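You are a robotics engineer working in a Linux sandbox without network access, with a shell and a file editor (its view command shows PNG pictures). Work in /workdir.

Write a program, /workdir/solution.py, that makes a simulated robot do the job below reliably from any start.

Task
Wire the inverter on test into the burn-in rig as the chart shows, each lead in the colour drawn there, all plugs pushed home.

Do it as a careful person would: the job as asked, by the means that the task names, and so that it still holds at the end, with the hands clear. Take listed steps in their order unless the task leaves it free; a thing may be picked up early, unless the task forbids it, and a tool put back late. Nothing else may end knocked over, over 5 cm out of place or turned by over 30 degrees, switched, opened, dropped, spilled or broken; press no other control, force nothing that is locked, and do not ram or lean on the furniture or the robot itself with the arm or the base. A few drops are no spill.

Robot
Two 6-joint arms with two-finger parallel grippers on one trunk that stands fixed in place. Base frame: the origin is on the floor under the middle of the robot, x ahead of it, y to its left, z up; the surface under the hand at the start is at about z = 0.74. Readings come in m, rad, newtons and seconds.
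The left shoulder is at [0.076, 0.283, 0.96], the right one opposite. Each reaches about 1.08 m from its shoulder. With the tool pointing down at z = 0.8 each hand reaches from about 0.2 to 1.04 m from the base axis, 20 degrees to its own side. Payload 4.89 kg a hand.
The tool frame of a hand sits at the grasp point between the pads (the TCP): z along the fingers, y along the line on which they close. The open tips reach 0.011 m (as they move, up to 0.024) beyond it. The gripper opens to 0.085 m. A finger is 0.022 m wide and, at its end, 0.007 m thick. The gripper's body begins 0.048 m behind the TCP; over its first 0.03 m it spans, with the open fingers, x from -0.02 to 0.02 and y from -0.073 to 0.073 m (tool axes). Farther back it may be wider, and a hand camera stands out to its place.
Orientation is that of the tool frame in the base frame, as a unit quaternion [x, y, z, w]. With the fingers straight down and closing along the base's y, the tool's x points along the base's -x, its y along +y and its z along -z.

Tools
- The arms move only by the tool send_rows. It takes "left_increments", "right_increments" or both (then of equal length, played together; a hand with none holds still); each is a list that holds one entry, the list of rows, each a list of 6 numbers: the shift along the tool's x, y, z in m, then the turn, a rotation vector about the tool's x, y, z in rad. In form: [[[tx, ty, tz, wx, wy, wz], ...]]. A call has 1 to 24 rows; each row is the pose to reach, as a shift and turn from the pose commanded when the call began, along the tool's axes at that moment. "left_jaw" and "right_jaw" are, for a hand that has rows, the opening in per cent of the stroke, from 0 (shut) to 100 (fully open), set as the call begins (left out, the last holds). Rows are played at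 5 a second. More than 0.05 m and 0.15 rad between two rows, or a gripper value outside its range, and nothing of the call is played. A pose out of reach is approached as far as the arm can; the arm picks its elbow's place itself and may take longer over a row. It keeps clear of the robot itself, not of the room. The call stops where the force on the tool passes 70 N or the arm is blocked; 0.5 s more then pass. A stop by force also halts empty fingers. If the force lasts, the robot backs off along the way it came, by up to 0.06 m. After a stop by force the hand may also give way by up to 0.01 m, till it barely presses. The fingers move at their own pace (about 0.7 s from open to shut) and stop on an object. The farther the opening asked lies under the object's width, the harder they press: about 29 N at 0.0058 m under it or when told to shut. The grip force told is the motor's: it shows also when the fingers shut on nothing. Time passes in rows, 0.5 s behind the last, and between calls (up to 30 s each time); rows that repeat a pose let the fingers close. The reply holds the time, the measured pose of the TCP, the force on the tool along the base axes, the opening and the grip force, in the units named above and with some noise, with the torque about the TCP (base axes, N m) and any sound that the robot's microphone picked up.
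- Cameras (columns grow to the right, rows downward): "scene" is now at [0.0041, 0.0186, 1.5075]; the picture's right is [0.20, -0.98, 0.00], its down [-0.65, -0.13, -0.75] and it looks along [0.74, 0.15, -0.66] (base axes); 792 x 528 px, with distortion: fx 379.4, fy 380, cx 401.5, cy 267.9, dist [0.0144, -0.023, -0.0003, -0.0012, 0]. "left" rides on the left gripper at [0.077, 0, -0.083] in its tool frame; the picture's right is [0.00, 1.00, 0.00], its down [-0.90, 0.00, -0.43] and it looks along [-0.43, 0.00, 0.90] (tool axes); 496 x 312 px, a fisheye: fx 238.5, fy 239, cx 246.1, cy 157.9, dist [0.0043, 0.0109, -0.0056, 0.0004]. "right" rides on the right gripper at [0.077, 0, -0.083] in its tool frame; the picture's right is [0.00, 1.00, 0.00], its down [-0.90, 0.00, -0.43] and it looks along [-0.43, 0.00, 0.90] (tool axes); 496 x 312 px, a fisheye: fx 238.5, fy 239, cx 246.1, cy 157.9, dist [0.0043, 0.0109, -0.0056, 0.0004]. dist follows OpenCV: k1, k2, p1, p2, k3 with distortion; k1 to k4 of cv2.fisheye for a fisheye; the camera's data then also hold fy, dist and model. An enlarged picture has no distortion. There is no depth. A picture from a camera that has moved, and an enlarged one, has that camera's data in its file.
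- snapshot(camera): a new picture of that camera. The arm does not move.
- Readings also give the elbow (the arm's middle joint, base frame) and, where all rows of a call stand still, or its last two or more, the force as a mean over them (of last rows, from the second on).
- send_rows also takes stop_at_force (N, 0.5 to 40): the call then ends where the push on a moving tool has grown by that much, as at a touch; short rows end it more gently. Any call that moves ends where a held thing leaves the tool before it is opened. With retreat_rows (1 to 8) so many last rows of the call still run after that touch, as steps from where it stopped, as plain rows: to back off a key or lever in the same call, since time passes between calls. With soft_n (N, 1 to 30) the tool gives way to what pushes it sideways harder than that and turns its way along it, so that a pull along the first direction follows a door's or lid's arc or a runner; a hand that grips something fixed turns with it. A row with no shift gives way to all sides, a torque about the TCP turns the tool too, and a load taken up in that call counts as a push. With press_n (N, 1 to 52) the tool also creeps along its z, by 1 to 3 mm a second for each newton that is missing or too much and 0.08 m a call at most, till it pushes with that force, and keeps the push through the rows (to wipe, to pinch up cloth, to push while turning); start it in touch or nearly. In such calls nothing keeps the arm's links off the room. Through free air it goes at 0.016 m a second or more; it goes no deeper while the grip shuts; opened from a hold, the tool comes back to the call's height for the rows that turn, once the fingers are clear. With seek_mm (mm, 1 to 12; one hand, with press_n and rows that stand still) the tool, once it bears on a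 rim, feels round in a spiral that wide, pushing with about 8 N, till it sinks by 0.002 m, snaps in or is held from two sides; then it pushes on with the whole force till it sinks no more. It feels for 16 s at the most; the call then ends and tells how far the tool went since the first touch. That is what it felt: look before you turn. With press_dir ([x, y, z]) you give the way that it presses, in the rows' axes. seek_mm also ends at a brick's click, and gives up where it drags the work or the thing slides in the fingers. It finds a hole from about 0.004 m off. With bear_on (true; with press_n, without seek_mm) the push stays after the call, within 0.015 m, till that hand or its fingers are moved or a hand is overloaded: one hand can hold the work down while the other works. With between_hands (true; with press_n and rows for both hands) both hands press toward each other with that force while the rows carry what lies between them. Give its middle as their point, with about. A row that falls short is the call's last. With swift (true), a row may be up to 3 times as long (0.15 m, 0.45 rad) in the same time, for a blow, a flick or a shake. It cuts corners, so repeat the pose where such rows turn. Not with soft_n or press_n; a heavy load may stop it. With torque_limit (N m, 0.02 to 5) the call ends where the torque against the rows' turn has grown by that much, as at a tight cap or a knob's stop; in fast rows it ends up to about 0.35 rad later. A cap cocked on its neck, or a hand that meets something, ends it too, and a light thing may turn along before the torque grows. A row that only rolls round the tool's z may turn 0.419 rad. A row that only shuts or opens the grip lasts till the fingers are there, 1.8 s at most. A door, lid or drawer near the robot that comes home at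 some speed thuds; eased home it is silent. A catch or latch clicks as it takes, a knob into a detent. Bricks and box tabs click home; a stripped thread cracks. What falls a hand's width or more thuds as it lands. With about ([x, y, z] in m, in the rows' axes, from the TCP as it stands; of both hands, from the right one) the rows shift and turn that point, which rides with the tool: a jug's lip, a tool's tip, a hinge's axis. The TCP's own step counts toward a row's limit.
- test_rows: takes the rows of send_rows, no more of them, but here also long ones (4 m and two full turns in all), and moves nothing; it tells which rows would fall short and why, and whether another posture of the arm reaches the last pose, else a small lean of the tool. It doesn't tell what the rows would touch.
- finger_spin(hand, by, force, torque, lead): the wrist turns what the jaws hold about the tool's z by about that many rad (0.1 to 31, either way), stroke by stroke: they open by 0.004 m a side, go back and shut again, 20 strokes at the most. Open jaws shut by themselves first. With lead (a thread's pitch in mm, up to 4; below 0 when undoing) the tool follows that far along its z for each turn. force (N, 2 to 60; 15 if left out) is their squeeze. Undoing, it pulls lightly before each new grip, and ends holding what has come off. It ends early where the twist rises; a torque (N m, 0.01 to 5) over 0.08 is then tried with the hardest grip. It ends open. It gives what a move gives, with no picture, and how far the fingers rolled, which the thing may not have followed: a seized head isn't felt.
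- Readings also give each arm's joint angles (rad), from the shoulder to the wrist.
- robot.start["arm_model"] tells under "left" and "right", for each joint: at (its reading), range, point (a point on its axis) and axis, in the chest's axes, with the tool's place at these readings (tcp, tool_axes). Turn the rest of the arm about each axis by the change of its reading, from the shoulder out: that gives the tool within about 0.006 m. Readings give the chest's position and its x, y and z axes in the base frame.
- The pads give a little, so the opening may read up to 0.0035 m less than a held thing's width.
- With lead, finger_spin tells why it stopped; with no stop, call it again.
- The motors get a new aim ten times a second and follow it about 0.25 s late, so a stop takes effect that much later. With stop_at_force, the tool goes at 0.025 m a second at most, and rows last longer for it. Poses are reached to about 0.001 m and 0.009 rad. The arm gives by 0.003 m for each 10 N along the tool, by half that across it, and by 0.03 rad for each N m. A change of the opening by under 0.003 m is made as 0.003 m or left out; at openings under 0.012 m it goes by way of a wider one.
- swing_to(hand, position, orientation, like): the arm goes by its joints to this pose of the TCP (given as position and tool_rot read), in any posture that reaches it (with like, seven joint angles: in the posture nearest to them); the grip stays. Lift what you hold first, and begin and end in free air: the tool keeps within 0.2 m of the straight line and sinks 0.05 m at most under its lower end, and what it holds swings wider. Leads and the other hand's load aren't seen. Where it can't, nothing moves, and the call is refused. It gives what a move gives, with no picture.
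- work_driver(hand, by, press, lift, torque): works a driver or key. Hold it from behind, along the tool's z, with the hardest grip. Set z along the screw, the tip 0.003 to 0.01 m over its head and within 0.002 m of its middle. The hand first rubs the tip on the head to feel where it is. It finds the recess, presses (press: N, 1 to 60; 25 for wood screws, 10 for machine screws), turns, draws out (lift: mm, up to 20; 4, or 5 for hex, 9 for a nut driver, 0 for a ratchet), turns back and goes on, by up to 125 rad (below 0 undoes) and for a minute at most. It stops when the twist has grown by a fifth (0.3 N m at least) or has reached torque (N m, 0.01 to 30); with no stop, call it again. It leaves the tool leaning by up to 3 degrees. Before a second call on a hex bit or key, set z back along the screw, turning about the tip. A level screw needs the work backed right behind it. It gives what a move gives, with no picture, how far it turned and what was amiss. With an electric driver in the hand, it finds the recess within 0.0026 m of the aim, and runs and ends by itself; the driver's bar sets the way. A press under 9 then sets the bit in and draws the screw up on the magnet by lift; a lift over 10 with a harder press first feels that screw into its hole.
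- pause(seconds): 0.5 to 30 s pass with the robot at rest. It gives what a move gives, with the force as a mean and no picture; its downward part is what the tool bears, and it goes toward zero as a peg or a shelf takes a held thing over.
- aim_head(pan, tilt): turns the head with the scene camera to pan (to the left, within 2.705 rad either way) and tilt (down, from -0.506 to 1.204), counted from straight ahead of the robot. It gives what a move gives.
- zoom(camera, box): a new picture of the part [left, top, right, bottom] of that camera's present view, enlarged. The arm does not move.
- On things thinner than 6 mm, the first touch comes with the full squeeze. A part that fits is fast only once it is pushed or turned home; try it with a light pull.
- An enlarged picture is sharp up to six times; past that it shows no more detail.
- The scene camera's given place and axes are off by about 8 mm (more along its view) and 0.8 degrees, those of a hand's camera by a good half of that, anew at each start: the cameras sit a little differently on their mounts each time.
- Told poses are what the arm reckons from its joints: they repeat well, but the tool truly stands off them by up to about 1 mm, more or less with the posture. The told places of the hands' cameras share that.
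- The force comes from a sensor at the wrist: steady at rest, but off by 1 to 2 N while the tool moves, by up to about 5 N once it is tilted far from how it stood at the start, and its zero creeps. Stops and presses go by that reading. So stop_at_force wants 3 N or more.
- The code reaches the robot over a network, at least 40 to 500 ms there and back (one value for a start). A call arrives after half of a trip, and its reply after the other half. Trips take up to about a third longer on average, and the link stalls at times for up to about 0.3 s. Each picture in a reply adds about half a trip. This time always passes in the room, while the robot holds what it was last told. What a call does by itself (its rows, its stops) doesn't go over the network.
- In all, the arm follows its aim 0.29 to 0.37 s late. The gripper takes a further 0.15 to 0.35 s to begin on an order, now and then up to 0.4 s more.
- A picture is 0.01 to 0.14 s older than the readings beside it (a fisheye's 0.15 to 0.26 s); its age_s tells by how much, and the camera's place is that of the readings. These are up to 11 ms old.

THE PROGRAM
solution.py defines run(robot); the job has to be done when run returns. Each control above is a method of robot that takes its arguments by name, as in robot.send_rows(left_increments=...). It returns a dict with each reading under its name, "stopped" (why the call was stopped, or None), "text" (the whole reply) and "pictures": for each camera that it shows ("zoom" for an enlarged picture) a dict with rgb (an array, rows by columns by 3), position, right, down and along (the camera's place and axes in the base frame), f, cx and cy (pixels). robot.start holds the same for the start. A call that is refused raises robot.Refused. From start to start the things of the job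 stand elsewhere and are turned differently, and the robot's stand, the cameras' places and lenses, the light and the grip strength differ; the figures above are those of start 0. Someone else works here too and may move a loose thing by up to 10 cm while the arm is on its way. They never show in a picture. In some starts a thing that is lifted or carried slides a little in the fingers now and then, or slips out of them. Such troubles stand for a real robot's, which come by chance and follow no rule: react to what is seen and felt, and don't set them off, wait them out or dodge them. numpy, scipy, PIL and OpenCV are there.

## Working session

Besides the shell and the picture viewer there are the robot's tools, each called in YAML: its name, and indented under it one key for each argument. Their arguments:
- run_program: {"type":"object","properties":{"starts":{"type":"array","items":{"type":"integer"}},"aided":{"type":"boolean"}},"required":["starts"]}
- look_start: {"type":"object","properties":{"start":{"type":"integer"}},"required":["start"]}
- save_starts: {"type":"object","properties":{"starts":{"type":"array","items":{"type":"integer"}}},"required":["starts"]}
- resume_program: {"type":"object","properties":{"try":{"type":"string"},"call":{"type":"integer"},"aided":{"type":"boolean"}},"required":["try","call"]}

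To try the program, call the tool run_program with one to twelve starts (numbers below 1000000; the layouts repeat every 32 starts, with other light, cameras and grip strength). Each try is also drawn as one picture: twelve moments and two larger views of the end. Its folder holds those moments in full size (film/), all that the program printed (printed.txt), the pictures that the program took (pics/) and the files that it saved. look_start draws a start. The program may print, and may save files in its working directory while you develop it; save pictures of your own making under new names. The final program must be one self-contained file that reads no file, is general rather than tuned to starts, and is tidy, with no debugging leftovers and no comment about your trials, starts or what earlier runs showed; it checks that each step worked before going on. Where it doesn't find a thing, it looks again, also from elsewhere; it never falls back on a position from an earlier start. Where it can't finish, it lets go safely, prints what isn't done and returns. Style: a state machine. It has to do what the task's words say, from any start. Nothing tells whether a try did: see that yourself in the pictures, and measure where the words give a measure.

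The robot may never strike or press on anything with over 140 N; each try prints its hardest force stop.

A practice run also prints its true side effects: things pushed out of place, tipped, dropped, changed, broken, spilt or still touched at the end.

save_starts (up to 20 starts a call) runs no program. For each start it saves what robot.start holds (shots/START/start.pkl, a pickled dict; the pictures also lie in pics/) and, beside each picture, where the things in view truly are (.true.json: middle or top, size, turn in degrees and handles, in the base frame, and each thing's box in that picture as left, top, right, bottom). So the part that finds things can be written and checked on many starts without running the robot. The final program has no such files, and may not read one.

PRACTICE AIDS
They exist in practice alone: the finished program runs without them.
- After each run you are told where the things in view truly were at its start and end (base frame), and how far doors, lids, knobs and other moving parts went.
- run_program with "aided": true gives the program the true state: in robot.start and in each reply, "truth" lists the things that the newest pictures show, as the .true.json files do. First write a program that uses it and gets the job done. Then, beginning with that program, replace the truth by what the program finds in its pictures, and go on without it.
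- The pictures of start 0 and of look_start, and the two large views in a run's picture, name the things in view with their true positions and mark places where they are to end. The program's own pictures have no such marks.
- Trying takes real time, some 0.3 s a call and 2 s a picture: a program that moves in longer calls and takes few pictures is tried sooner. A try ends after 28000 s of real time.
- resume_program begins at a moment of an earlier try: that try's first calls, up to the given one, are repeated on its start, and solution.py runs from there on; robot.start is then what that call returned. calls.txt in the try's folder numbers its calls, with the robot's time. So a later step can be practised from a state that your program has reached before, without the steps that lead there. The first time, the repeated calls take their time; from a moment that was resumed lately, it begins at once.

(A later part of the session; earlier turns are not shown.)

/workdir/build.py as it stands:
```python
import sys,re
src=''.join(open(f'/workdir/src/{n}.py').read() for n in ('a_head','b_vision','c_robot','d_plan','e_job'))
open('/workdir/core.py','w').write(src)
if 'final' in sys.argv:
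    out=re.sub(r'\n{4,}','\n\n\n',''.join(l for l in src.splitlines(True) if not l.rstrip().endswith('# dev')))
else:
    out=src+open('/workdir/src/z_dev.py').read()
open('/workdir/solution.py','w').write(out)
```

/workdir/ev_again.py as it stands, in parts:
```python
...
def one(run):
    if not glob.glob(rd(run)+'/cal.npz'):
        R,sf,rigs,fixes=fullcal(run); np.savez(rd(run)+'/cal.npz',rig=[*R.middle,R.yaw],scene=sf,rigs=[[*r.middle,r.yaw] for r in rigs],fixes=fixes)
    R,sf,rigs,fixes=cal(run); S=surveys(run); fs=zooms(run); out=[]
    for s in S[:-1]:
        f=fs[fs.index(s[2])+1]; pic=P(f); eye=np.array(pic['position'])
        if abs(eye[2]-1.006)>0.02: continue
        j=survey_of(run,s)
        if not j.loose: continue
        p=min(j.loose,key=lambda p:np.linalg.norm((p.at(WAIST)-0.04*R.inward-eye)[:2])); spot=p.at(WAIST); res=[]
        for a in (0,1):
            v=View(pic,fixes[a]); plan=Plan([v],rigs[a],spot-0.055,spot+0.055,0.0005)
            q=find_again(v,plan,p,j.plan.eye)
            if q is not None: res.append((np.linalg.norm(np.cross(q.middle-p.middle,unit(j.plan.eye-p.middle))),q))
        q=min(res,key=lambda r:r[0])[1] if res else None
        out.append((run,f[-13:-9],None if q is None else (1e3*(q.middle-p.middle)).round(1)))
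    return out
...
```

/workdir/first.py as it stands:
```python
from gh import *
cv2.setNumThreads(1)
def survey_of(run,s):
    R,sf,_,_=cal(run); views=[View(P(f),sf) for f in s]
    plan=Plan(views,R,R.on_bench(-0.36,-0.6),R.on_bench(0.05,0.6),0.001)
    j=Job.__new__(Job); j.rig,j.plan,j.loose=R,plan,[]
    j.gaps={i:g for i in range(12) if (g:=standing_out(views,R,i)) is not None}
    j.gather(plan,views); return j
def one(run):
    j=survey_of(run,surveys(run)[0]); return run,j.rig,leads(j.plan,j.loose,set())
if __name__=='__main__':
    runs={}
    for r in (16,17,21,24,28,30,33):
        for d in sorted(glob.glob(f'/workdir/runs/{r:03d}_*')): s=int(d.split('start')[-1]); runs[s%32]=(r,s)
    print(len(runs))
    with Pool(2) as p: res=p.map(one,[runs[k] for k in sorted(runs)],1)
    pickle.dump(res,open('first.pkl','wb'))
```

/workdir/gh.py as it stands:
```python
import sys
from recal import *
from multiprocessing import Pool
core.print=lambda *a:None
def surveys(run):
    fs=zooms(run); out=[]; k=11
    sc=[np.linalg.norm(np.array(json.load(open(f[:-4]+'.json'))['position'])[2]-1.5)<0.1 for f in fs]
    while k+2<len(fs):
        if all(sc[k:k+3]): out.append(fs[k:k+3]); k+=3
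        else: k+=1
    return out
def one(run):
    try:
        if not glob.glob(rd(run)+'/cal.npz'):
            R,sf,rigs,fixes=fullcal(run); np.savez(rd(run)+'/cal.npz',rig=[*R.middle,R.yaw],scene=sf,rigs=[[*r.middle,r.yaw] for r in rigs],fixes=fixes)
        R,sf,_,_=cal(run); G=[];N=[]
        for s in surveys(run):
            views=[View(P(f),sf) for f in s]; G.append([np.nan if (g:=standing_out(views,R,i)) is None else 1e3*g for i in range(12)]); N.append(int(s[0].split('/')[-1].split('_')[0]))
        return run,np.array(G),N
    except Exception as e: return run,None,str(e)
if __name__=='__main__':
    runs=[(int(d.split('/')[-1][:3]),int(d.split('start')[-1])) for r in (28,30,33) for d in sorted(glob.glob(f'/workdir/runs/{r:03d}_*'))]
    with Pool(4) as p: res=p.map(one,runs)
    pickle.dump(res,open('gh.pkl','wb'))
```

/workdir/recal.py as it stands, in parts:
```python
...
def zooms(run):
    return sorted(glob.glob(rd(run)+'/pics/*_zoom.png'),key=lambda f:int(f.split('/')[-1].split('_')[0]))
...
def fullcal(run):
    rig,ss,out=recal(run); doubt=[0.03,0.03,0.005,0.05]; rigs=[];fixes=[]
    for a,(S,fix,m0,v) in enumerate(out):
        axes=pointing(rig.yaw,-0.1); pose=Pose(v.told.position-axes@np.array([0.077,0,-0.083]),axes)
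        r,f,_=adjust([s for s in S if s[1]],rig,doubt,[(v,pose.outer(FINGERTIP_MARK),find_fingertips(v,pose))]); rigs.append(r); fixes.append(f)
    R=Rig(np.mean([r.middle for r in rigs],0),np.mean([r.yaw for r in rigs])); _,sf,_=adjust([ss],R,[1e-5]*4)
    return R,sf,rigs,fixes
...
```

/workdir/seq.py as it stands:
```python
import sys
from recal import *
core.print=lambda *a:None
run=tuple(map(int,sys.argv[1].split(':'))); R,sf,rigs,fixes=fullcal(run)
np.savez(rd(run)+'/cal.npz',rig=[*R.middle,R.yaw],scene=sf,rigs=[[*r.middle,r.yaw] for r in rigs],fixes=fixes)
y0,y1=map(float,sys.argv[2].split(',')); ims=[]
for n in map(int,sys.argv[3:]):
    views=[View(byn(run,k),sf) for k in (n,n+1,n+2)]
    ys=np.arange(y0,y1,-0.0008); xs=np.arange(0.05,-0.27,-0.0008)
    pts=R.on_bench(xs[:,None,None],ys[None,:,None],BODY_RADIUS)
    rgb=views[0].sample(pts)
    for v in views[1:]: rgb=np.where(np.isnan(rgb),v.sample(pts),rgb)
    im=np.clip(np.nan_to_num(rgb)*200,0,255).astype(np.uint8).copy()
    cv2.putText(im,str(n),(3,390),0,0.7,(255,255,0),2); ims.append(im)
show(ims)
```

```bash
cd /workdir && python build.py final && python lint.py && cp solution.py final_h.py && rm -rf src_v41 && cp -r src src_v41 && awk 'length>112' solution.py | wc -l
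```

```text
lint done 1589
0
```

run_program:
  starts: [239,271,223,219,208,227,196,204,213,198,216,211]

```text
start 239: the program ran to its end; ended at 2092 s after 740 calls; force stops 0; side effects: none; picture: runs/041_start239/film.png
truly, at the start (base frame, m): red test lead middle [0.618, 0.308, 0.743]; red banana plug middle [0.727, 0.344, 0.746], turned -88.0 degrees; red banana plug middle [0.729, 0.28, 0.746], turned -88.0 degrees; black test lead middle [0.583, 0.137, 0.742]; black banana plug middle [0.698, 0.146, 0.746], turned -102.0 degrees; black banana plug middle [0.684, 0.084, 0.746], turned -102.0 degrees; red test lead middle [0.677, 0.114, 0.745]; red banana plug middle [0.786, 0.133, 0.746], turned -93.0 degrees; red banana plug middle [0.783, 0.069, 0.746], turned -93.0 degrees; brown test lead middle [0.636, -0.191, 0.744]; brown banana plug middle [0.747, -0.142, 0.746], turned -80.0 degrees; brown banana plug middle [0.741, -0.2, 0.746], turned -76.0 degrees; blue test lead middle [0.667, 0.001, 0.743]; blue banana plug middle [0.782, 0.0, 0.746], turned -106.0 degrees; blue banana plug middle [0.764, -0.061, 0.746], turned -106.0 degrees; green test lead middle [0.648, -0.276, 0.744]
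truly, at the end (base frame, m): red test lead middle [0.716, 0.254, 0.761]; red banana plug middle [0.821, 0.324, 0.782], turned -90.0 degrees; red banana plug middle [0.821, 0.183, 0.782], turned -90.0 degrees; black test lead middle [0.725, 0.167, 0.76]; black banana plug middle [0.821, 0.274, 0.782], turned -90.0 degrees; black banana plug middle [0.821, 0.061, 0.782], turned -90.0 degrees; red test lead middle [0.715, 0.08, 0.764]; red banana plug middle [0.821, 0.135, 0.782], turned -90.0 degrees; red banana plug middle [0.821, 0.015, 0.782], turned -90.0 degrees; brown test lead middle [0.722, -0.133, 0.754]; brown banana plug middle [0.821, -0.051, 0.782], turned -90.0 degrees; brown banana plug middle [0.811, -0.126, 0.747], turned -49.0 degrees; blue test lead middle [0.719, -0.183, 0.762]; blue banana plug middle [0.821, -0.097, 0.782], turned -90.0 degrees; blue banana plug middle [0.821, -0.271, 0.782], turned -90.0 degrees; green test lead middle [0.727, -0.24, 0.76]
inverter N: no room to grip the plug, drawing it clear
load L: no room to grip the plug, drawing it clear
load L: the fingers came down on something
load L: no room to grip the plug, drawing it clear
load L: the fingers came down on something
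inverter EARTH: the plug is not quite home
load L: no room to grip the plug, drawing it clear
load L: no room to grip the plug, drawing it clear
load L: the fingers came down on something
load L: no room to grip the plug, drawing it clear
load L: the fingers came down on something
load L: no room to grip the plug, drawing it clear
load L: no room to grip the plug, drawing it clear
load L: the fingers came down on something
load L: no room to grip the plug, drawing it clear
load EARTH: the plug is not quite home
load L: no room to grip the plug, drawing it clear
load L: the fingers came down on something
load L: no room to grip the plug, drawing it clear
load L: no room to grip the plug, drawing it clear
load L: no room to grip the plug, drawing it clear
load L: no room to grip the plug, drawing it clear
load L: no room to grip the plug, drawing it clear
load L: the fingers came down on something
load L: no room to grip the plug, drawing it clear
load L: the fingers came down on something
load L: no room to grip the plug, drawing it clear
supply -: no room to grip the plug, drawing it clear
Not plugged home: load L

start 271: the program ran to its end; ended at 1459 s after 533 calls; force stops 0; side effects: none; picture: runs/041_start271/film.png
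truly, at the start (base frame, m): red test lead middle [0.618, 0.308, 0.743]; red banana plug middle [0.727, 0.344, 0.746], turned -88.0 degrees; red banana plug middle [0.729, 0.28, 0.746], turned -88.0 degrees; black test lead middle [0.583, 0.137, 0.742]; black banana plug middle [0.698, 0.146, 0.746], turned -102.0 degrees; black banana plug middle [0.684, 0.084, 0.746], turned -102.0 degrees; red test lead middle [0.677, 0.114, 0.745]; red banana plug middle [0.786, 0.133, 0.746], turned -93.0 degrees; red banana plug middle [0.783, 0.069, 0.746], turned -93.0 degrees; brown test lead middle [0.636, -0.191, 0.744]; brown banana plug middle [0.747, -0.142, 0.746], turned -80.0 degrees; brown banana plug middle [0.741, -0.2, 0.746], turned -76.0 degrees; blue test lead middle [0.667, 0.001, 0.743]; blue banana plug middle [0.782, 0.0, 0.746], turned -106.0 degrees; blue banana plug middle [0.764, -0.061, 0.746], turned -106.0 degrees; green test lead middle [0.648, -0.276, 0.744]
truly, at the end (base frame, m): red test lead middle [0.715, 0.254, 0.761]; red banana plug middle [0.821, 0.324, 0.782], turned -90.0 degrees; red banana plug middle [0.821, 0.183, 0.782], turned -90.0 degrees; black test lead middle [0.725, 0.167, 0.76]; black banana plug middle [0.821, 0.274, 0.782], turned -90.0 degrees; black banana plug middle [0.821, 0.061, 0.782], turned -90.0 degrees; red test lead middle [0.715, 0.08, 0.764]; red banana plug middle [0.821, 0.135, 0.782], turned -90.0 degrees; red banana plug middle [0.821, 0.015, 0.782], turned -90.0 degrees; brown test lead middle [0.727, -0.135, 0.76]; brown banana plug middle [0.821, -0.051, 0.782], turned -90.0 degrees; brown banana plug middle [0.821, -0.221, 0.782], turned -90.0 degrees; blue test lead middle [0.749, -0.2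, 0.773]; blue banana plug middle [0.821, -0.097, 0.782], turned -90.0 degrees; blue banana plug middle [0.821, -0.271, 0.782], turned -90.0 degrees; green test lead middle [0.721, -0.239, 0.759]
load L: no room to grip the plug, drawing it clear
load L: the fingers came down on something
load L: no room to grip the plug, drawing it clear
load L: no room to grip the plug, drawing it clear
load L: no room to grip the plug, drawing it clear
load L: the fingers came down on something
load L: no room to grip the plug, drawing it clear
load N: no room to grip the plug, drawing it clear
supply -: no room to grip the plug, drawing it clear
All six leads are in.

start 223: the program ran to its end; ended at 1352 s after 504 calls; force stops 0; side effects: none; picture: runs/041_start223/film.png
truly, at the start (base frame, m): red test lead middle [0.654, 0.324, 0.744]; red banana plug middle [0.761, 0.383, 0.746], turned -75.0 degrees; red banana plug middle [0.76, 0.319, 0.746], turned -75.0 degrees; black test lead middle [0.644, 0.229, 0.744]; black banana plug middle [0.748, 0.241, 0.746], turned -105.0 degrees; black banana plug middle [0.755, 0.176, 0.746], turned -101.0 degrees; red test lead middle [0.707, 0.135, 0.743]; red banana plug middle [0.823, 0.124, 0.746], turned -115.0 degrees; red banana plug middle [0.796, 0.066, 0.746], turned -115.0 degrees; brown test lead middle [0.719, -0.13, 0.744]; brown banana plug middle [0.832, -0.149, 0.746], turned -115.0 degrees; brown banana plug middle [0.804, -0.206, 0.746], turned -116.0 degrees; blue test lead middle [0.69, -0.039, 0.744]; blue banana plug middle [0.802, 0.005, 0.746], turned -84.0 degrees; blue banana plug middle [0.797, -0.06, 0.746], turned -82.0 degrees; green test lead middle [0.649, -0.339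, 0.743]
truly, at the end (base frame, m): red test lead middle [0.798, 0.222, 0.778]; red banana plug middle [0.871, 0.323, 0.782], turned -89.0 degrees; red banana plug middle [0.871, 0.183, 0.782], turned -90.0 degrees; black test lead middle [0.776, 0.156, 0.766]; black banana plug middle [0.871, 0.274, 0.782], turned -90.0 degrees; black banana plug middle [0.871, 0.061, 0.782], turned -90.0 degrees; red test lead middle [0.765, 0.07, 0.761]; red banana plug middle [0.871, 0.135, 0.782], turned -90.0 degrees; red banana plug middle [0.871, 0.015, 0.782], turned -90.0 degrees; brown test lead middle [0.769, -0.136, 0.76]; brown banana plug middle [0.871, -0.051, 0.782], turned -90.0 degrees; brown banana plug middle [0.871, -0.221, 0.782], turned -90.0 degrees; blue test lead middle [0.768, -0.184, 0.763]; blue banana plug middle [0.871, -0.097, 0.782], turned -90.0 degrees; blue banana plug middle [0.871, -0.271, 0.782], turned -90.0 degrees; green test lead middle [0.769, -0.231, 0.761]
inverter L: no room to grip the plug, drawing it clear
load N: no room to grip the plug, drawing it clear
ammeter IN: no room to grip the plug as it stands
ammeter IN: no room to grip the plug, drawing it clear
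ammeter IN: no room to grip the plug, drawing it clear
ammeter IN: no room to grip the plug, drawing it clear
All six leads are in.

start 219: the program ran to its end; ended at 1217 s after 464 calls; force stops 0; side effects: none; picture: runs/041_start219/film.png
truly, at the start (base frame, m): red test lead middle [0.613, 0.361, 0.743]; red banana plug middle [0.727, 0.374, 0.746], turned -100.0 degrees; red banana plug middle [0.716, 0.311, 0.746], turned -100.0 degrees; black test lead middle [0.566, 0.226, 0.743]; black banana plug middle [0.676, 0.258, 0.746], turned -90.0 degrees; black banana plug middle [0.676, 0.194, 0.746], turned -90.0 degrees; red test lead middle [0.601, 0.071, 0.743]; red banana plug middle [0.685, 0.15, 0.746], turned -63.0 degrees; red banana plug middle [0.714, 0.093, 0.746], turned -63.0 degrees; brown test lead middle [0.583, -0.201, 0.743]; brown banana plug middle [0.663, -0.118, 0.746], turned -60.0 degrees; brown banana plug middle [0.694, -0.174, 0.746], turned -60.0 degrees; blue test lead middle [0.632, -0.029, 0.743]; blue banana plug middle [0.737, 0.017, 0.746], turned -83.0 degrees; blue banana plug middle [0.745, -0.047, 0.746], turned -83.0 degrees; green test lead middle [0.554, -0.274, 0.744]
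truly, at the end (base frame, m): red test lead middle [0.666, 0.303, 0.761]; red banana plug middle [0.771, 0.374, 0.782], turned -90.0 degrees; red banana plug middle [0.771, 0.233, 0.782], turned -90.0 degrees; black test lead middle [0.674, 0.218, 0.764]; black banana plug middle [0.771, 0.324, 0.782], turned -90.0 degrees; black banana plug middle [0.771, 0.111, 0.782], turned -90.0 degrees; red test lead middle [0.664, 0.124, 0.761]; red banana plug middle [0.771, 0.185, 0.782], turned -90.0 degrees; red banana plug middle [0.771, 0.065, 0.782], turned -90.0 degrees; brown test lead middle [0.67, -0.097, 0.762]; brown banana plug middle [0.771, -0.001, 0.782], turned -90.0 degrees; brown banana plug middle [0.771, -0.171, 0.782], turned -90.0 degrees; blue test lead middle [0.671, -0.12, 0.764]; blue banana plug middle [0.771, -0.047, 0.782], turned -90.0 degrees; blue banana plug middle [0.771, -0.221, 0.782], turned -90.0 degrees; green test lead middle [0.668, -0.183, 0.766]
inverter N: no room to grip the plug, drawing it clear
inverter DC-: no room to grip the plug, drawing it clear
inverter DC+: the plug is not quite home
All six leads are in.

start 208: the program ran to its end; ended at 1068 s after 440 calls; force stops 0; side effects: none; picture: runs/041_start208/film.png
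truly, at the start (base frame, m): red test lead middle [0.566, 0.268, 0.743]; red banana plug middle [0.675, 0.302, 0.746], turned -89.0 degrees; red banana plug middle [0.677, 0.238, 0.746], turned -89.0 degrees; black test lead middle [0.614, 0.039, 0.744]; black banana plug middle [0.712, 0.082, 0.746], turned -85.0 degrees; black banana plug middle [0.734, 0.021, 0.746], turned -88.0 degrees; red test lead middle [0.607, 0.02, 0.743]; red banana plug middle [0.718, 0.051, 0.746], turned -90.0 degrees; red banana plug middle [0.716, -0.013, 0.746], turned -90.0 degrees; brown test lead middle [0.634, -0.171, 0.744]; brown banana plug middle [0.742, -0.21, 0.746], turned -126.0 degrees; brown banana plug middle [0.704, -0.261, 0.746], turned -127.0 degrees; blue test lead middle [0.641, -0.085, 0.743]; blue banana plug middle [0.755, -0.07, 0.746], turned -98.0 degrees; blue banana plug middle [0.744, -0.126, 0.746], turned -98.0 degrees; green test lead middle [0.599, -0.421, 0.743]
truly, at the end (base frame, m): red test lead middle [0.666, 0.204, 0.761]; red banana plug middle [0.771, 0.274, 0.782], turned -90.0 degrees; red banana plug middle [0.771, 0.133, 0.782], turned -90.0 degrees; black test lead middle [0.674, 0.117, 0.766]; black banana plug middle [0.771, 0.224, 0.782], turned -90.0 degrees; black banana plug middle [0.771, 0.011, 0.782], turned -90.0 degrees; red test lead middle [0.664, 0.023, 0.761]; red banana plug middle [0.771, 0.085, 0.782], turned -90.0 degrees; red banana plug middle [0.771, -0.035, 0.782], turned -90.0 degrees; brown test lead middle [0.669, -0.187, 0.761]; brown banana plug middle [0.771, -0.101, 0.782], turned -90.0 degrees; brown banana plug middle [0.771, -0.271, 0.782], turned -90.0 degrees; blue test lead middle [0.668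, -0.233, 0.763]; blue banana plug middle [0.771, -0.147, 0.782], turned -90.0 degrees; blue banana plug middle [0.771, -0.321, 0.782], turned -90.0 degrees; green test lead middle [0.668, -0.281, 0.764]
inverter N: no room to grip the plug, drawing it clear
inverter L: no room to grip the plug, drawing it clear
All six leads are in.

start 227: the program ran to its end; ended at 1032 s after 429 calls; force stops 0; side effects: none; picture: runs/041_start227/film.png
truly, at the start (base frame, m): red test lead middle [0.601, 0.242, 0.743]; red banana plug middle [0.693, 0.31, 0.746], turned -71.0 degrees; red banana plug middle [0.715, 0.25, 0.746], turned -72.0 degrees; black test lead middle [0.546, 0.149, 0.743]; black banana plug middle [0.661, 0.141, 0.746], turned -104.0 degrees; black banana plug middle [0.641, 0.1, 0.746], turned -103.0 degrees; red test lead middle [0.616, -0.004, 0.743]; red banana plug middle [0.714, 0.056, 0.746], turned -75.0 degrees; red banana plug middle [0.731, -0.006, 0.746], turned -75.0 degrees; brown test lead middle [0.558, -0.184, 0.744]; brown banana plug middle [0.669, -0.207, 0.746], turned -117.0 degrees; brown banana plug middle [0.642, -0.263, 0.746], turned -120.0 degrees; blue test lead middle [0.576, -0.107, 0.744]; blue banana plug middle [0.681, -0.059, 0.746], turned -80.0 degrees; blue banana plug middle [0.689, -0.123, 0.746], turned -84.0 degrees; green test lead middle [0.544, -0.398, 0.743]
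truly, at the end (base frame, m): red test lead middle [0.666, 0.204, 0.761]; red banana plug middle [0.771, 0.274, 0.782], turned -90.0 degrees; red banana plug middle [0.771, 0.133, 0.782], turned -90.0 degrees; black test lead middle [0.674, 0.117, 0.764]; black banana plug middle [0.771, 0.224, 0.782], turned -90.0 degrees; black banana plug middle [0.771, 0.011, 0.782], turned -90.0 degrees; red test lead middle [0.664, 0.024, 0.761]; red banana plug middle [0.771, 0.085, 0.782], turned -90.0 degrees; red banana plug middle [0.771, -0.035, 0.782], turned -90.0 degrees; brown test lead middle [0.685, -0.219, 0.763]; brown banana plug middle [0.771, -0.101, 0.782], turned -90.0 degrees; brown banana plug middle [0.771, -0.271, 0.782], turned -90.0 degrees; blue test lead middle [0.698, -0.243, 0.768]; blue banana plug middle [0.771, -0.147, 0.782], turned -90.0 degrees; blue banana plug middle [0.771, -0.321, 0.782], turned -91.0 degrees; green test lead middle [0.669, -0.28, 0.762]
load N: no room to grip the plug, drawing it clear
All six leads are in.

start 196: the program ran to its end; ended at 1176 s after 467 calls; force stops 0; side effects: none; picture: runs/041_start196/film.png
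truly, at the start (base frame, m): red test lead middle [0.619, 0.316, 0.743]; red banana plug middle [0.733, 0.327, 0.746], turned -101.0 degrees; red banana plug middle [0.721, 0.264, 0.746], turned -101.0 degrees; black test lead middle [0.547, 0.102, 0.744]; black banana plug middle [0.651, 0.148, 0.746], turned -86.0 degrees; black banana plug middle [0.661, 0.086, 0.746], turned -82.0 degrees; red test lead middle [0.587, 0.023, 0.744]; red banana plug middle [0.706, 0.04, 0.746], turned -94.0 degrees; red banana plug middle [0.686, -0.02, 0.746], turned -94.0 degrees; brown test lead middle [0.511, -0.162, 0.745]; brown banana plug middle [0.624, -0.122, 0.746], turned -86.0 degrees; brown banana plug middle [0.617, -0.187, 0.746], turned -84.0 degrees; blue test lead middle [0.643, -0.102, 0.743]; blue banana plug middle [0.756, -0.122, 0.746], turned -116.0 degrees; blue banana plug middle [0.728, -0.179, 0.746], turned -116.0 degrees; green test lead middle [0.557, -0.249, 0.744]
truly, at the end (base frame, m): red test lead middle [0.665, 0.202, 0.762]; red banana plug middle [0.771, 0.274, 0.782], turned -90.0 degrees; red banana plug middle [0.771, 0.133, 0.782], turned -90.0 degrees; black test lead middle [0.674, 0.119, 0.766]; black banana plug middle [0.771, 0.224, 0.782], turned -90.0 degrees; black banana plug middle [0.771, 0.011, 0.782], turned -90.0 degrees; red test lead middle [0.665, 0.03, 0.761]; red banana plug middle [0.771, 0.085, 0.782], turned -90.0 degrees; red banana plug middle [0.771, -0.035, 0.782], turned -90.0 degrees; brown test lead middle [0.669, -0.19, 0.761]; brown banana plug middle [0.771, -0.101, 0.782], turned -90.0 degrees; brown banana plug middle [0.771, -0.271, 0.782], turned -90.0 degrees; blue test lead middle [0.668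, -0.232, 0.763]; blue banana plug middle [0.771, -0.147, 0.782], turned -90.0 degrees; blue banana plug middle [0.771, -0.321, 0.782], turned -90.0 degrees; green test lead middle [0.67, -0.281, 0.76]
inverter N: no room to grip the plug, drawing it clear
load EARTH: no room to grip the plug, drawing it clear
load L: no room to grip the plug, drawing it clear
inverter L: no room to grip the plug, drawing it clear
All six leads are in.

start 204: the program ran to its end; ended at 955 s after 404 calls; force stops 0; side effects: none; picture: runs/041_start204/film.png
truly, at the start (base frame, m): red test lead middle [0.608, 0.269, 0.745]; red banana plug middle [0.685, 0.354, 0.746], turned -58.0 degrees; red banana plug middle [0.718, 0.301, 0.746], turned -63.0 degrees; black test lead middle [0.637, 0.216, 0.743]; black banana plug middle [0.75, 0.229, 0.746], turned -98.0 degrees; black banana plug middle [0.741, 0.166, 0.746], turned -99.0 degrees; red test lead middle [0.631, 0.055, 0.743]; red banana plug middle [0.741, 0.088, 0.746], turned -89.0 degrees; red banana plug middle [0.742, 0.024, 0.746], turned -89.0 degrees; brown test lead middle [0.615, -0.204, 0.743]; brown banana plug middle [0.716, -0.15, 0.746], turned -78.0 degrees; brown banana plug middle [0.729, -0.213, 0.746], turned -78.0 degrees; blue test lead middle [0.674, -0.105, 0.743]; blue banana plug middle [0.772, -0.046, 0.746], turned -75.0 degrees; blue banana plug middle [0.789, -0.107, 0.746], turned -75.0 degrees; green test lead middle [0.622, -0.337, 0.743]
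truly, at the end (base frame, m): red test lead middle [0.716, 0.254, 0.761]; red banana plug middle [0.821, 0.324, 0.782], turned -90.0 degrees; red banana plug middle [0.821, 0.183, 0.782], turned -90.0 degrees; black test lead middle [0.724, 0.168, 0.763]; black banana plug middle [0.821, 0.274, 0.782], turned -90.0 degrees; black banana plug middle [0.821, 0.061, 0.782], turned -90.0 degrees; red test lead middle [0.714, 0.074, 0.761]; red banana plug middle [0.821, 0.135, 0.782], turned -90.0 degrees; red banana plug middle [0.821, 0.015, 0.782], turned -90.0 degrees; brown test lead middle [0.72, -0.147, 0.762]; brown banana plug middle [0.821, -0.051, 0.782], turned -90.0 degrees; brown banana plug middle [0.821, -0.221, 0.782], turned -90.0 degrees; blue test lead middle [0.721, -0.169, 0.764]; blue banana plug middle [0.821, -0.097, 0.782], turned -90.0 degrees; blue banana plug middle [0.821, -0.271, 0.782], turned -90.0 degrees; green test lead middle [0.718, -0.231, 0.765]
All six leads are in.

start 213: the program ran to its end; ended at 1340 s after 483 calls; force stops 0; side effects: none; picture: runs/041_start213/film.png
truly, at the start (base frame, m): red test lead middle [0.58, 0.232, 0.743]; red banana plug middle [0.685, 0.286, 0.746], turned -76.0 degrees; red banana plug middle [0.69, 0.226, 0.746], turned -78.0 degrees; black test lead middle [0.598, 0.14, 0.744]; black banana plug middle [0.712, 0.147, 0.746], turned -102.0 degrees; black banana plug middle [0.699, 0.087, 0.746], turned -103.0 degrees; red test lead middle [0.631, -0.01, 0.743]; red banana plug middle [0.735, 0.038, 0.746], turned -81.0 degrees; red banana plug middle [0.745, -0.025, 0.746], turned -81.0 degrees; brown test lead middle [0.518, -0.111, 0.742]; brown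 banana plug middle [0.632, -0.117, 0.746], turned -109.0 degrees; brown banana plug middle [0.611, -0.177, 0.746], turned -109.0 degrees; blue test lead middle [0.622, -0.218, 0.746]; blue banana plug middle [0.716, -0.155, 0.746], turned -71.0 degrees; blue banana plug middle [0.737, -0.216, 0.746], turned -71.0 degrees; green test lead middle [0.57, -0.378, 0.743]
truly, at the end (base frame, m): red test lead middle [0.666, 0.202, 0.761]; red banana plug middle [0.771, 0.274, 0.782], turned -90.0 degrees; red banana plug middle [0.771, 0.133, 0.782], turned -90.0 degrees; black test lead middle [0.674, 0.117, 0.764]; black banana plug middle [0.771, 0.224, 0.782], turned -90.0 degrees; black banana plug middle [0.771, 0.011, 0.782], turned -90.0 degrees; red test lead middle [0.664, 0.024, 0.761]; red banana plug middle [0.771, 0.085, 0.782], turned -90.0 degrees; red banana plug middle [0.771, -0.035, 0.782], turned -90.0 degrees; brown test lead middle [0.668, -0.185, 0.763]; brown banana plug middle [0.771, -0.101, 0.782], turned -90.0 degrees; brown banana plug middle [0.771, -0.271, 0.782], turned -90.0 degrees; blue test lead middle [0.669, -0.231, 0.762]; blue banana plug middle [0.771, -0.147, 0.782], turned -90.0 degrees; blue banana plug middle [0.771, -0.321, 0.782], turned -90.0 degrees; green test lead middle [0.668, -0.283, 0.765]
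load L: no room to grip the plug, drawing it clear
load L: the plug has turned in the fingers
inverter DC-: no room to grip the plug, drawing it clear
inverter EARTH: no room to grip the plug, drawing it clear
All six leads are in.

start 198: the program ran to its end; ended at 1489 s after 514 calls; force stops 0; side effects: none; picture: runs/041_start198/film.png
truly, at the start (base frame, m): red test lead middle [0.644, 0.324, 0.744]; red banana plug middle [0.764, 0.358, 0.746], turned -84.0 degrees; red banana plug middle [0.744, 0.282, 0.746], turned -97.0 degrees; black test lead middle [0.639, 0.248, 0.743]; black banana plug middle [0.751, 0.255, 0.746], turned -100.0 degrees; black banana plug middle [0.743, 0.195, 0.746], turned -104.0 degrees; red test lead middle [0.604, 0.051, 0.743]; red banana plug middle [0.714, 0.083, 0.746], turned -90.0 degrees; red banana plug middle [0.714, 0.019, 0.746], turned -90.0 degrees; brown test lead middle [0.594, -0.098, 0.743]; brown banana plug middle [0.703, -0.056, 0.746], turned -79.0 degrees; brown banana plug middle [0.704, -0.118, 0.746], turned -86.0 degrees; blue test lead middle [0.689, -0.058, 0.743]; blue banana plug middle [0.804, -0.069, 0.746], turned -112.0 degrees; blue banana plug middle [0.78, -0.129, 0.746], turned -112.0 degrees; green test lead middle [0.588, -0.276, 0.743]
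truly, at the end (base frame, m): red test lead middle [0.716, 0.254, 0.761]; red banana plug middle [0.821, 0.324, 0.782], turned -90.0 degrees; red banana plug middle [0.821, 0.183, 0.782], turned -90.0 degrees; black test lead middle [0.726, 0.169, 0.76]; black banana plug middle [0.821, 0.274, 0.782], turned -90.0 degrees; black banana plug middle [0.821, 0.061, 0.782], turned -90.0 degrees; red test lead middle [0.714, 0.074, 0.762]; red banana plug middle [0.821, 0.135, 0.782], turned -90.0 degrees; red banana plug middle [0.821, 0.015, 0.782], turned -90.0 degrees; brown test lead middle [0.718, -0.136, 0.762]; brown banana plug middle [0.821, -0.051, 0.782], turned -90.0 degrees; brown banana plug middle [0.821, -0.221, 0.782], turned -90.0 degrees; blue test lead middle [0.719, -0.182, 0.761]; blue banana plug middle [0.821, -0.097, 0.782], turned -90.0 degrees; blue banana plug middle [0.821, -0.271, 0.782], turned -90.0 degrees; green test lead middle [0.718, -0.233, 0.764]
inverter DC-: the plug slipped out of the fingers
ammeter IN: the fingers did not close on the plug alone
ammeter IN: the fingers did not close on the plug alone
supply -: the plug is not quite home
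load L: no room to grip the plug, drawing it clear
load L: no room to grip the plug, drawing it clear
All six leads are in.

start 216: the program ran to its end; ended at 1423 s after 477 calls; force stops 0; side effects: none; picture: runs/041_start216/film.png
truly, at the start (base frame, m): red test lead middle [0.645, 0.204, 0.745]; red banana plug middle [0.732, 0.279, 0.746], turned -66.0 degrees; red banana plug middle [0.756, 0.223, 0.746], turned -63.0 degrees; black test lead middle [0.672, 0.145, 0.743]; black banana plug middle [0.784, 0.171, 0.746], turned -89.0 degrees; black banana plug middle [0.78, 0.107, 0.746], turned -94.0 degrees; red test lead middle [0.678, 0.027, 0.743]; red banana plug middle [0.792, 0.044, 0.746], turned -98.0 degrees; red banana plug middle [0.783, -0.019, 0.746], turned -98.0 degrees; brown test lead middle [0.697, -0.234, 0.744]; brown banana plug middle [0.803, -0.185, 0.746], turned -80.0 degrees; brown banana plug middle [0.809, -0.251, 0.746], turned -80.0 degrees; blue test lead middle [0.719, -0.104, 0.743]; blue banana plug middle [0.824, -0.059, 0.746], turned -83.0 degrees; blue banana plug middle [0.832, -0.123, 0.746], turned -83.0 degrees; green test lead middle [0.685, -0.322, 0.744]
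truly, at the end (base frame, m): red test lead middle [0.766, 0.204, 0.761]; red banana plug middle [0.871, 0.274, 0.782], turned -90.0 degrees; red banana plug middle [0.871, 0.133, 0.782], turned -90.0 degrees; black test lead middle [0.774, 0.118, 0.764]; black banana plug middle [0.871, 0.224, 0.782], turned -90.0 degrees; black banana plug middle [0.871, 0.011, 0.782], turned -90.0 degrees; red test lead middle [0.765, 0.027, 0.761]; red banana plug middle [0.871, 0.085, 0.782], turned -90.0 degrees; red banana plug middle [0.871, -0.035, 0.782], turned -90.0 degrees; brown test lead middle [0.77, -0.189, 0.762]; brown banana plug middle [0.871, -0.101, 0.782], turned -90.0 degrees; brown banana plug middle [0.871, -0.271, 0.782], turned -90.0 degrees; blue test lead middle [0.775, -0.212, 0.762]; blue banana plug middle [0.871, -0.147, 0.782], turned -90.0 degrees; blue banana plug middle [0.871, -0.321, 0.782], turned -90.0 degrees; green test lead middle [0.771, -0.28, 0.761]
inverter N: no room to grip the plug, drawing it clear
inverter N: the plug is not quite home
inverter EARTH: no room to grip the plug, drawing it clear
inverter EARTH: no room to grip the plug, drawing it clear
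All six leads are in.

start 211: the program ran to its end; ended at 1175 s after 450 calls; force stops 0; side effects: none; picture: runs/041_start211/film.png
truly, at the start (base frame, m): red test lead middle [0.707, 0.336, 0.743]; red banana plug middle [0.821, 0.335, 0.746], turned -107.0 degrees; red banana plug middle [0.803, 0.274, 0.746], turned -107.0 degrees; black test lead middle [0.646, 0.149, 0.743]; black banana plug middle [0.748, 0.22, 0.746], turned -68.0 degrees; black banana plug middle [0.75, 0.154, 0.746], turned -66.0 degrees; red test lead middle [0.646, 0.075, 0.744]; red banana plug middle [0.758, 0.102, 0.746], turned -83.0 degrees; red banana plug middle [0.752, 0.071, 0.746], turned -82.0 degrees; brown test lead middle [0.73, -0.164, 0.743]; brown banana plug middle [0.844, -0.151, 0.746], turned -100.0 degrees; brown banana plug middle [0.833, -0.214, 0.746], turned -100.0 degrees; blue test lead middle [0.722, -0.016, 0.743]; blue banana plug middle [0.836, -0.004, 0.746], turned -97.0 degrees; blue banana plug middle [0.825, -0.067, 0.746], turned -101.0 degrees; green test lead middle [0.731, -0.282, 0.743]
truly, at the end (base frame, m): red test lead middle [0.766, 0.254, 0.761]; red banana plug middle [0.871, 0.324, 0.782], turned -90.0 degrees; red banana plug middle [0.871, 0.183, 0.782], turned -90.0 degrees; black test lead middle [0.776, 0.168, 0.76]; black banana plug middle [0.871, 0.274, 0.782], turned -90.0 degrees; black banana plug middle [0.87, 0.061, 0.782], turned -90.0 degrees; red test lead middle [0.764, 0.075, 0.761]; red banana plug middle [0.871, 0.135, 0.782], turned -90.0 degrees; red banana plug middle [0.871, 0.015, 0.782], turned -90.0 degrees; brown test lead middle [0.771, -0.15, 0.762]; brown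 banana plug middle [0.871, -0.051, 0.782], turned -90.0 degrees; brown banana plug middle [0.871, -0.221, 0.782], turned -90.0 degrees; blue test lead middle [0.77, -0.173, 0.763]; blue banana plug middle [0.871, -0.097, 0.782], turned -90.0 degrees; blue banana plug middle [0.871, -0.271, 0.782], turned -90.0 degrees; green test lead middle [0.768, -0.233, 0.766]
inverter N: no room to grip the plug, drawing it clear
inverter EARTH: no room to grip the plug, drawing it clear
ammeter IN: no room to grip the plug, drawing it clear
All six leads are in.
```

```bash
cd /workdir && cat > sv.py <<'E'
from first import *
run=tuple(map(int,sys.argv[1].split(':'))); colour=sys.argv[2]
if not glob.glob(rd(run)+'/cal.npz'):
    R,sf,rigs,fixes=fullcal(run); np.savez(rd(run)+'/cal.npz',rig=[*R.middle,R.yaw],scene=sf,rigs=[[*r.middle,r.yaw] for r in rigs],fixes=fixes)
R,sf,rigs,fixes=cal(run); S=surveys(run); fs=zooms(run)
calls=[int(l.split()[0]) for l in open(rd(run)+'/calls.txt') if l.strip().endswith('zoom')]
def f(s):
    j=survey_of(run,s)
    return (s[0].split('/')[-1].split('_')[0],'call',calls[fs.index(s[0])]-1,sorted(j.gaps),[(p.middle[:2].round(3).tolist(),round(np.degrees(p.yaw))) for p in j.loose if p.colour==colour])
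with Pool(3) as p:
    for r in p.map(f,S): print(*r)
E
python sv.py 41:239 brown
```

```text
049 call 39 [] [([0.741, -0.2], 15), ([0.747, -0.142], 11)]
089 call 70 [8] [([0.746, -0.13], 5), ([0.803, -0.165], -36)]
125 call 99 [8, 11] [([0.747, -0.139], 4), ([0.799, -0.174], -26)]
162 call 131 [8, 10, 11] [([0.747, -0.14], 4), ([0.799, -0.174], -26)]
182 call 148 [8, 10, 11] [([0.747, -0.14], 4), ([0.799, -0.174], -26)]
215 call 178 [7, 8, 10, 11] [([0.747, -0.14], 4), ([0.799, -0.174], -25)]
234 call 195 [7, 8, 10, 11] [([0.747, -0.14], 4), ([0.809, -0.167], -10)]
252 call 212 [7, 8, 10, 11] [([0.747, -0.138], 3), ([0.804, -0.165], -4)]
274 call 232 [7, 8, 10, 11] [([0.747, -0.138], 3), ([0.804, -0.165], -4)]
308 call 263 [6, 7, 8, 10, 11] [([0.804, -0.164], -1)]
327 call 281 [6, 7, 8, 10, 11] [([0.797, -0.133], 29)]
345 call 298 [6, 7, 8, 10, 11] [([0.803, -0.141], 34)]
364 call 315 [6, 7, 8, 10, 11] []
387 call 337 [6, 7, 8, 10, 11] [([0.806, -0.143], 31)]
405 call 354 [6, 7, 8, 10, 11] []
428 call 376 [6, 7, 8, 10, 11] [([0.808, -0.149], 31)]
449 call 396 [6, 7, 8, 10, 11] [([0.808, -0.149], 31)]
467 call 413 [6, 7, 8, 10, 11] []
490 call 435 [6, 7, 8, 10, 11] [([0.808, -0.15], 31)]
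509 call 453 [6, 7, 8, 10, 11] [([0.809, -0.141], 33)]
528 call 471 [6, 7, 8, 10, 11] [([0.81, -0.126], 38)]
547 call 489 [6, 7, 8, 10, 11] [([0.812, -0.129], 44)]
564 call 506 [6, 7, 8, 10, 11] [([0.811, -0.128], 43)]
582 call 523 [6, 7, 8, 10, 11] [([0.809, -0.12], 39)]
614 call 554 [5, 6, 7, 8, 10, 11] [([0.809, -0.12], 39)]
644 call 583 [3, 5, 6, 7, 8, 10, 11] [([0.809, -0.12], 39)]
674 call 612 [0, 3, 5, 6, 7, 8, 10, 11] [([0.809, -0.12], 39)]
702 call 640 [0, 2, 3, 5, 6, 7, 8, 10, 11] [([0.809, -0.12], 39)]
721 call 658 [0, 2, 3, 5, 6, 7, 8, 10, 11] [([0.811, -0.126], 43)]
752 call 688 [0, 2, 3, 4, 5, 6, 7, 8, 10, 11] [([0.812, -0.126], 43)]
769 call 705 [0, 2, 3, 4, 5, 6, 7, 8, 10, 11] [([0.811, -0.126], 43)]
802 call 737 [0, 1, 2, 3, 4, 5, 6, 7, 8, 10, 11] [([0.811, -0.126], 43)]
```

```bash
cd /workdir && python seq.py 41:239 0.03,-0.36 49 89 125 215 234 252 308 327 428 802
```

```text
(no output)
```

View /workdir/v/a.png

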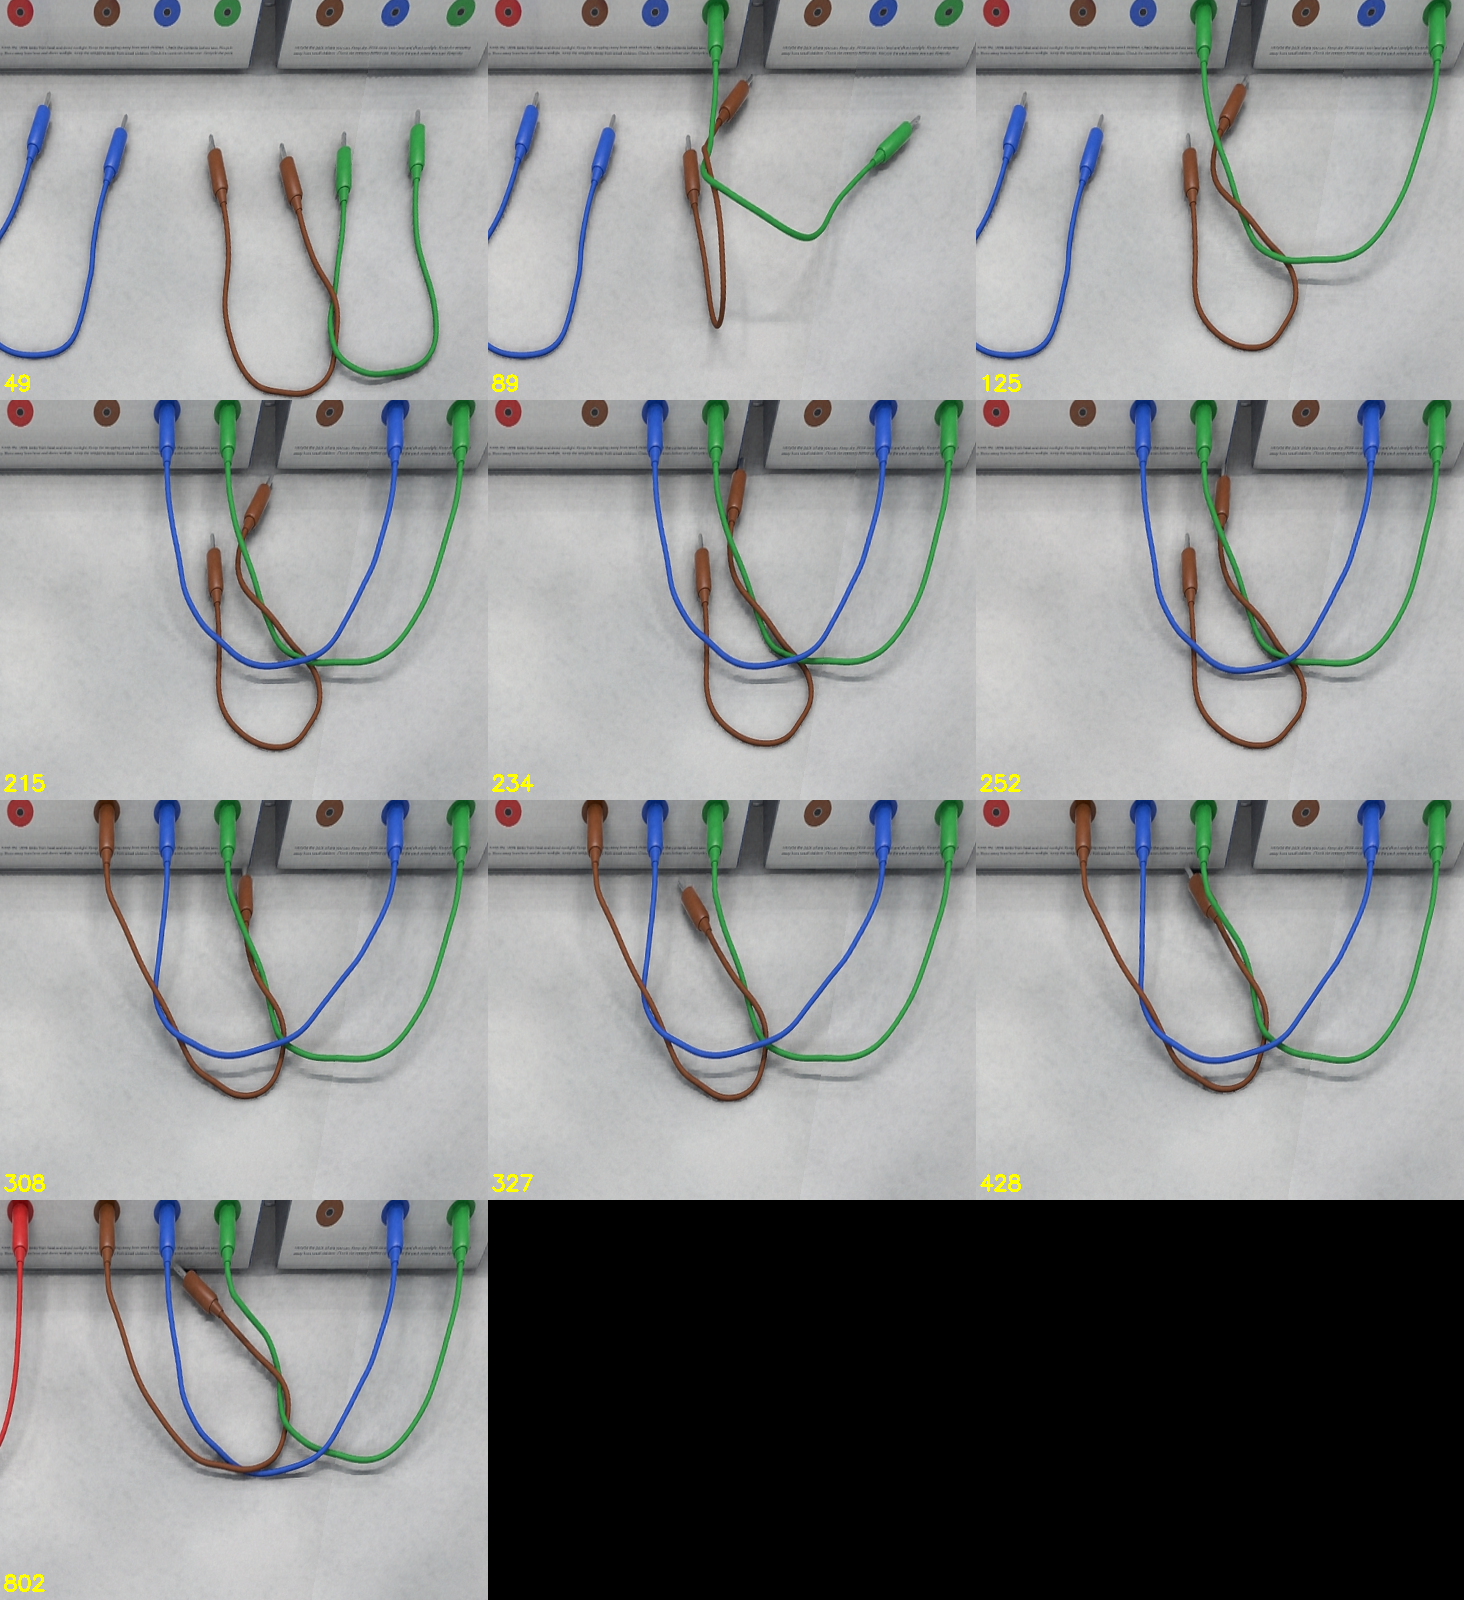

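```bash
cd /workdir && cat dr3.py; echo ------; cat dr.py | head -40; sed -n 264,300p runs/041_start239/calls.txt | tr '\n' ';'
```

```text
from gh import *
from dr import sketch
import final_e
cv2.setNumThreads(1)
def num(f): return int(f.split('/')[-1].split('_')[0])
def J(f): return json.load(open(f[:-4]+'.json'))
def one(run):
    if not glob.glob(rd(run)+'/cal.npz'):
        R,sf,rigs,fixes=fullcal(run); np.savez(rd(run)+'/cal.npz',rig=[*R.middle,R.yaw],scene=sf,rigs=[[*r.middle,r.yaw] for r in rigs],fixes=fixes)
    R,sf,rigs,fixes=cal(run); fs=zooms(run); out=[]
    for s in surveys(run):
        k=fs.index(s[2])
        if k+2>=len(fs) or not(0.98<J(fs[k+1])['position'][2]<1.04 and 1.07<J(fs[k+2])['position'][2]<1.13): continue
        j=J(fs[k+1]); spot=np.array(j['position'])[:2]+[0.04,0]
        a=int(spot[1]<0); rig=rigs[a]; v=View(P(fs[k+2]),fixes[a]); c=rig.on_bench(-BENCH_DEPTH/2,(v.eye-rig.middle)@rig.left)
        plan=Plan([v],rig,c-0.17,c+0.17,0.001); ps=[p for col in COLOURS for p in plan.plugs(col)]
        if not ps: continue
        p=min(ps,key=lambda p:np.linalg.norm(p.at(WAIST)[:2]-spot)); p,_=fit_plug([v],p,[0.002,0.002,0.0002,0.1,0.005]); plan.add_pins([q for q in ps])
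        views=[View(P(f),sf) for f in s]; filled={i for i in range(12) if standing_out(views,R,i) is not None}
        free=[i for i in range(12) if COLOUR[i]==p.colour and i not in filled]
        if not free: continue
        sock=min(free,key=lambda i:(MATE[i] not in filled,np.linalg.norm(rig.sockets[i]-p.middle)))
        args=(plan,p,fixed_things(rig,filled),FakeArm(a),rig.sockets[sock],rig.seated(MATE[sock]).at(TAIL) if MATE[sock] in filled else None,[])
        o,n=final_e.plan_shift(*args),plan_shift(*args)
        same=o is not None and n is not None and all(np.linalg.norm(x.point-y.point)<0.025 for x,y in zip(o,n))
        im=None
        if not same:
            im=sketch(v,rig,plan,p,n,f'{run[1]}:{num(fs[k+2])}')
            def px(q):
                i=(q[:2]-plan.low)/plan.step; return (int(1.5*(plan.taken.shape[1]-1-i[1])),int(1.5*(plan.taken.shape[0]-1-i[0])))
            if o: cv2.arrowedLine(im,px(o[0].point),px(o[1].point),(255,140,0),2)
            im=cv2.resize(im,None,fx=0.62,fy=0.62,interpolation=cv2.INTER_AREA)
        out.append(im)
    return out
if __name__=='__main__':
    runs=[(int(d.split('/')[-1][:3]),int(d.split('start')[-1])) for r in (33,36) for d in sorted(glob.glob(f'/workdir/runs/{r:03d}_*')) if 'start123' not in d]
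    with Pool(2) as p: res=sum(p.map(one,runs,1),[])
    ims=[i for i in res if i is not None]; print(len(res),len(ims)); show(ims[:15])
------
import sys
from recal import *
run=(33,123); R,sf,rigs,fixes=cal(run)
def load(run,n,a,colour,near):
    R,sf,rigs,fixes=cal(run); rig=rigs[a]
    v=View(byn(run,n),fixes[a]); left=(v.eye-rig.middle)@rig.left
    spot=rig.on_bench(-BENCH_DEPTH/2,left); plan=Plan([v],rig,spot-0.17,spot+0.17,0.001)
    p=min(plan.plugs(colour),key=lambda p:np.linalg.norm(p.middle[:2]-near)); p,_=fit_plug([v],p,[0.002,0.002,0.0002,0.1,0.005]); plan.add_pins([p])
    return v,rig,plan,p
def sketch(v,rig,plan,p,shift,n):
    rgb=np.clip(np.nan_to_num(v.sample(plan.points))*200,0,255).astype(np.uint8)
    im=cv2.resize(rgb[::-1,::-1].copy(),None,fx=1.5,fy=1.5)
    def px(q):
        i=(q[:2]-plan.low)/plan.step; return (int(1.5*(rgb.shape[1]-1-i[1])),int(1.5*(rgb.shape[0]-1-i[0])))
    for q in plan.trace(p)[:30]: cv2.circle(im,px(q),1,(255,255,0),-1)
    if shift:
        for g,c in zip(shift,((0,255,0),(255,0,255))):
            cv2.line(im,px(g.point-0.011*heading(g.yaw)),px(g.point+0.011*heading(g.yaw)),c,2)
        cv2.arrowedLine(im,px(shift[0].point),px(shift[1].point),(0,255,255),1)
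    cv2.putText(im,str(n),(3,20),0,0.7,(255,255,0),2); return im
if __name__=='__main__':
    ims=[];draws=[]
    for n in (390,410,429,447,466,485):
        a=0
        v,rig,plan,p=load(run,n,a,'blue',[0.74,0.02])
        vain=[pt for m,pt in draws if np.linalg.norm(m-p.middle)<0.012]
        filled=set(range(12))-{7,0,2}
        s=plan_shift(plan,p,fixed_things(rig,filled),FakeArm(a),rig.sockets[7],rig.seated(10).at(TAIL),vain)
        draws.append((p.middle,s[0].point if s else p.middle))
        print(n,p.middle,np.degrees(p.yaw),len(vain),[(round(float(c),2),round(l,3),round(float(g.yaw),2)) for c,g,l in cable_grips(plan,p,plan.trace(p)[:30],fixed_things(rig,filled),FakeArm(a))])
        ims.append(sketch(v,rig,plan,p,s,n))
    show(ims)
264 703.6 s zoom;265 703.8 s zoom;266 704.0 s zoom;267 711.5 s send_rows;268 712.7 s pause;269 712.9 s zoom;270 714.9 s send_rows;271 716.0 s pause;272 716.1 s zoom;273 718.9 s send_rows;274 720.9 s send_rows;275 722.9 s send_rows;276 725.3 s send_rows;277 727.2 s send_rows;278 729.2 s send_rows;279 731.0 s send_rows;280 740.8 s send_rows;281 762.0 s send_rows;282 762.1 s zoom;283 762.3 s zoom;284 762.6 s zoom;285 770.6 s send_rows;286 771.7 s pause;287 771.8 s zoom;288 773.8 s send_rows;289 775.0 s pause;290 775.1 s zoom;291 778.5 s send_rows;292 780.5 s send_rows;293 782.3 s send_rows;294 783.8 s send_rows;295 785.4 s send_rows;296 787.2 s send_rows;297 797.0 s send_rows;298 818.0 s send_rows;299 818.1 s zoom;300 818.4 s zoom;
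```

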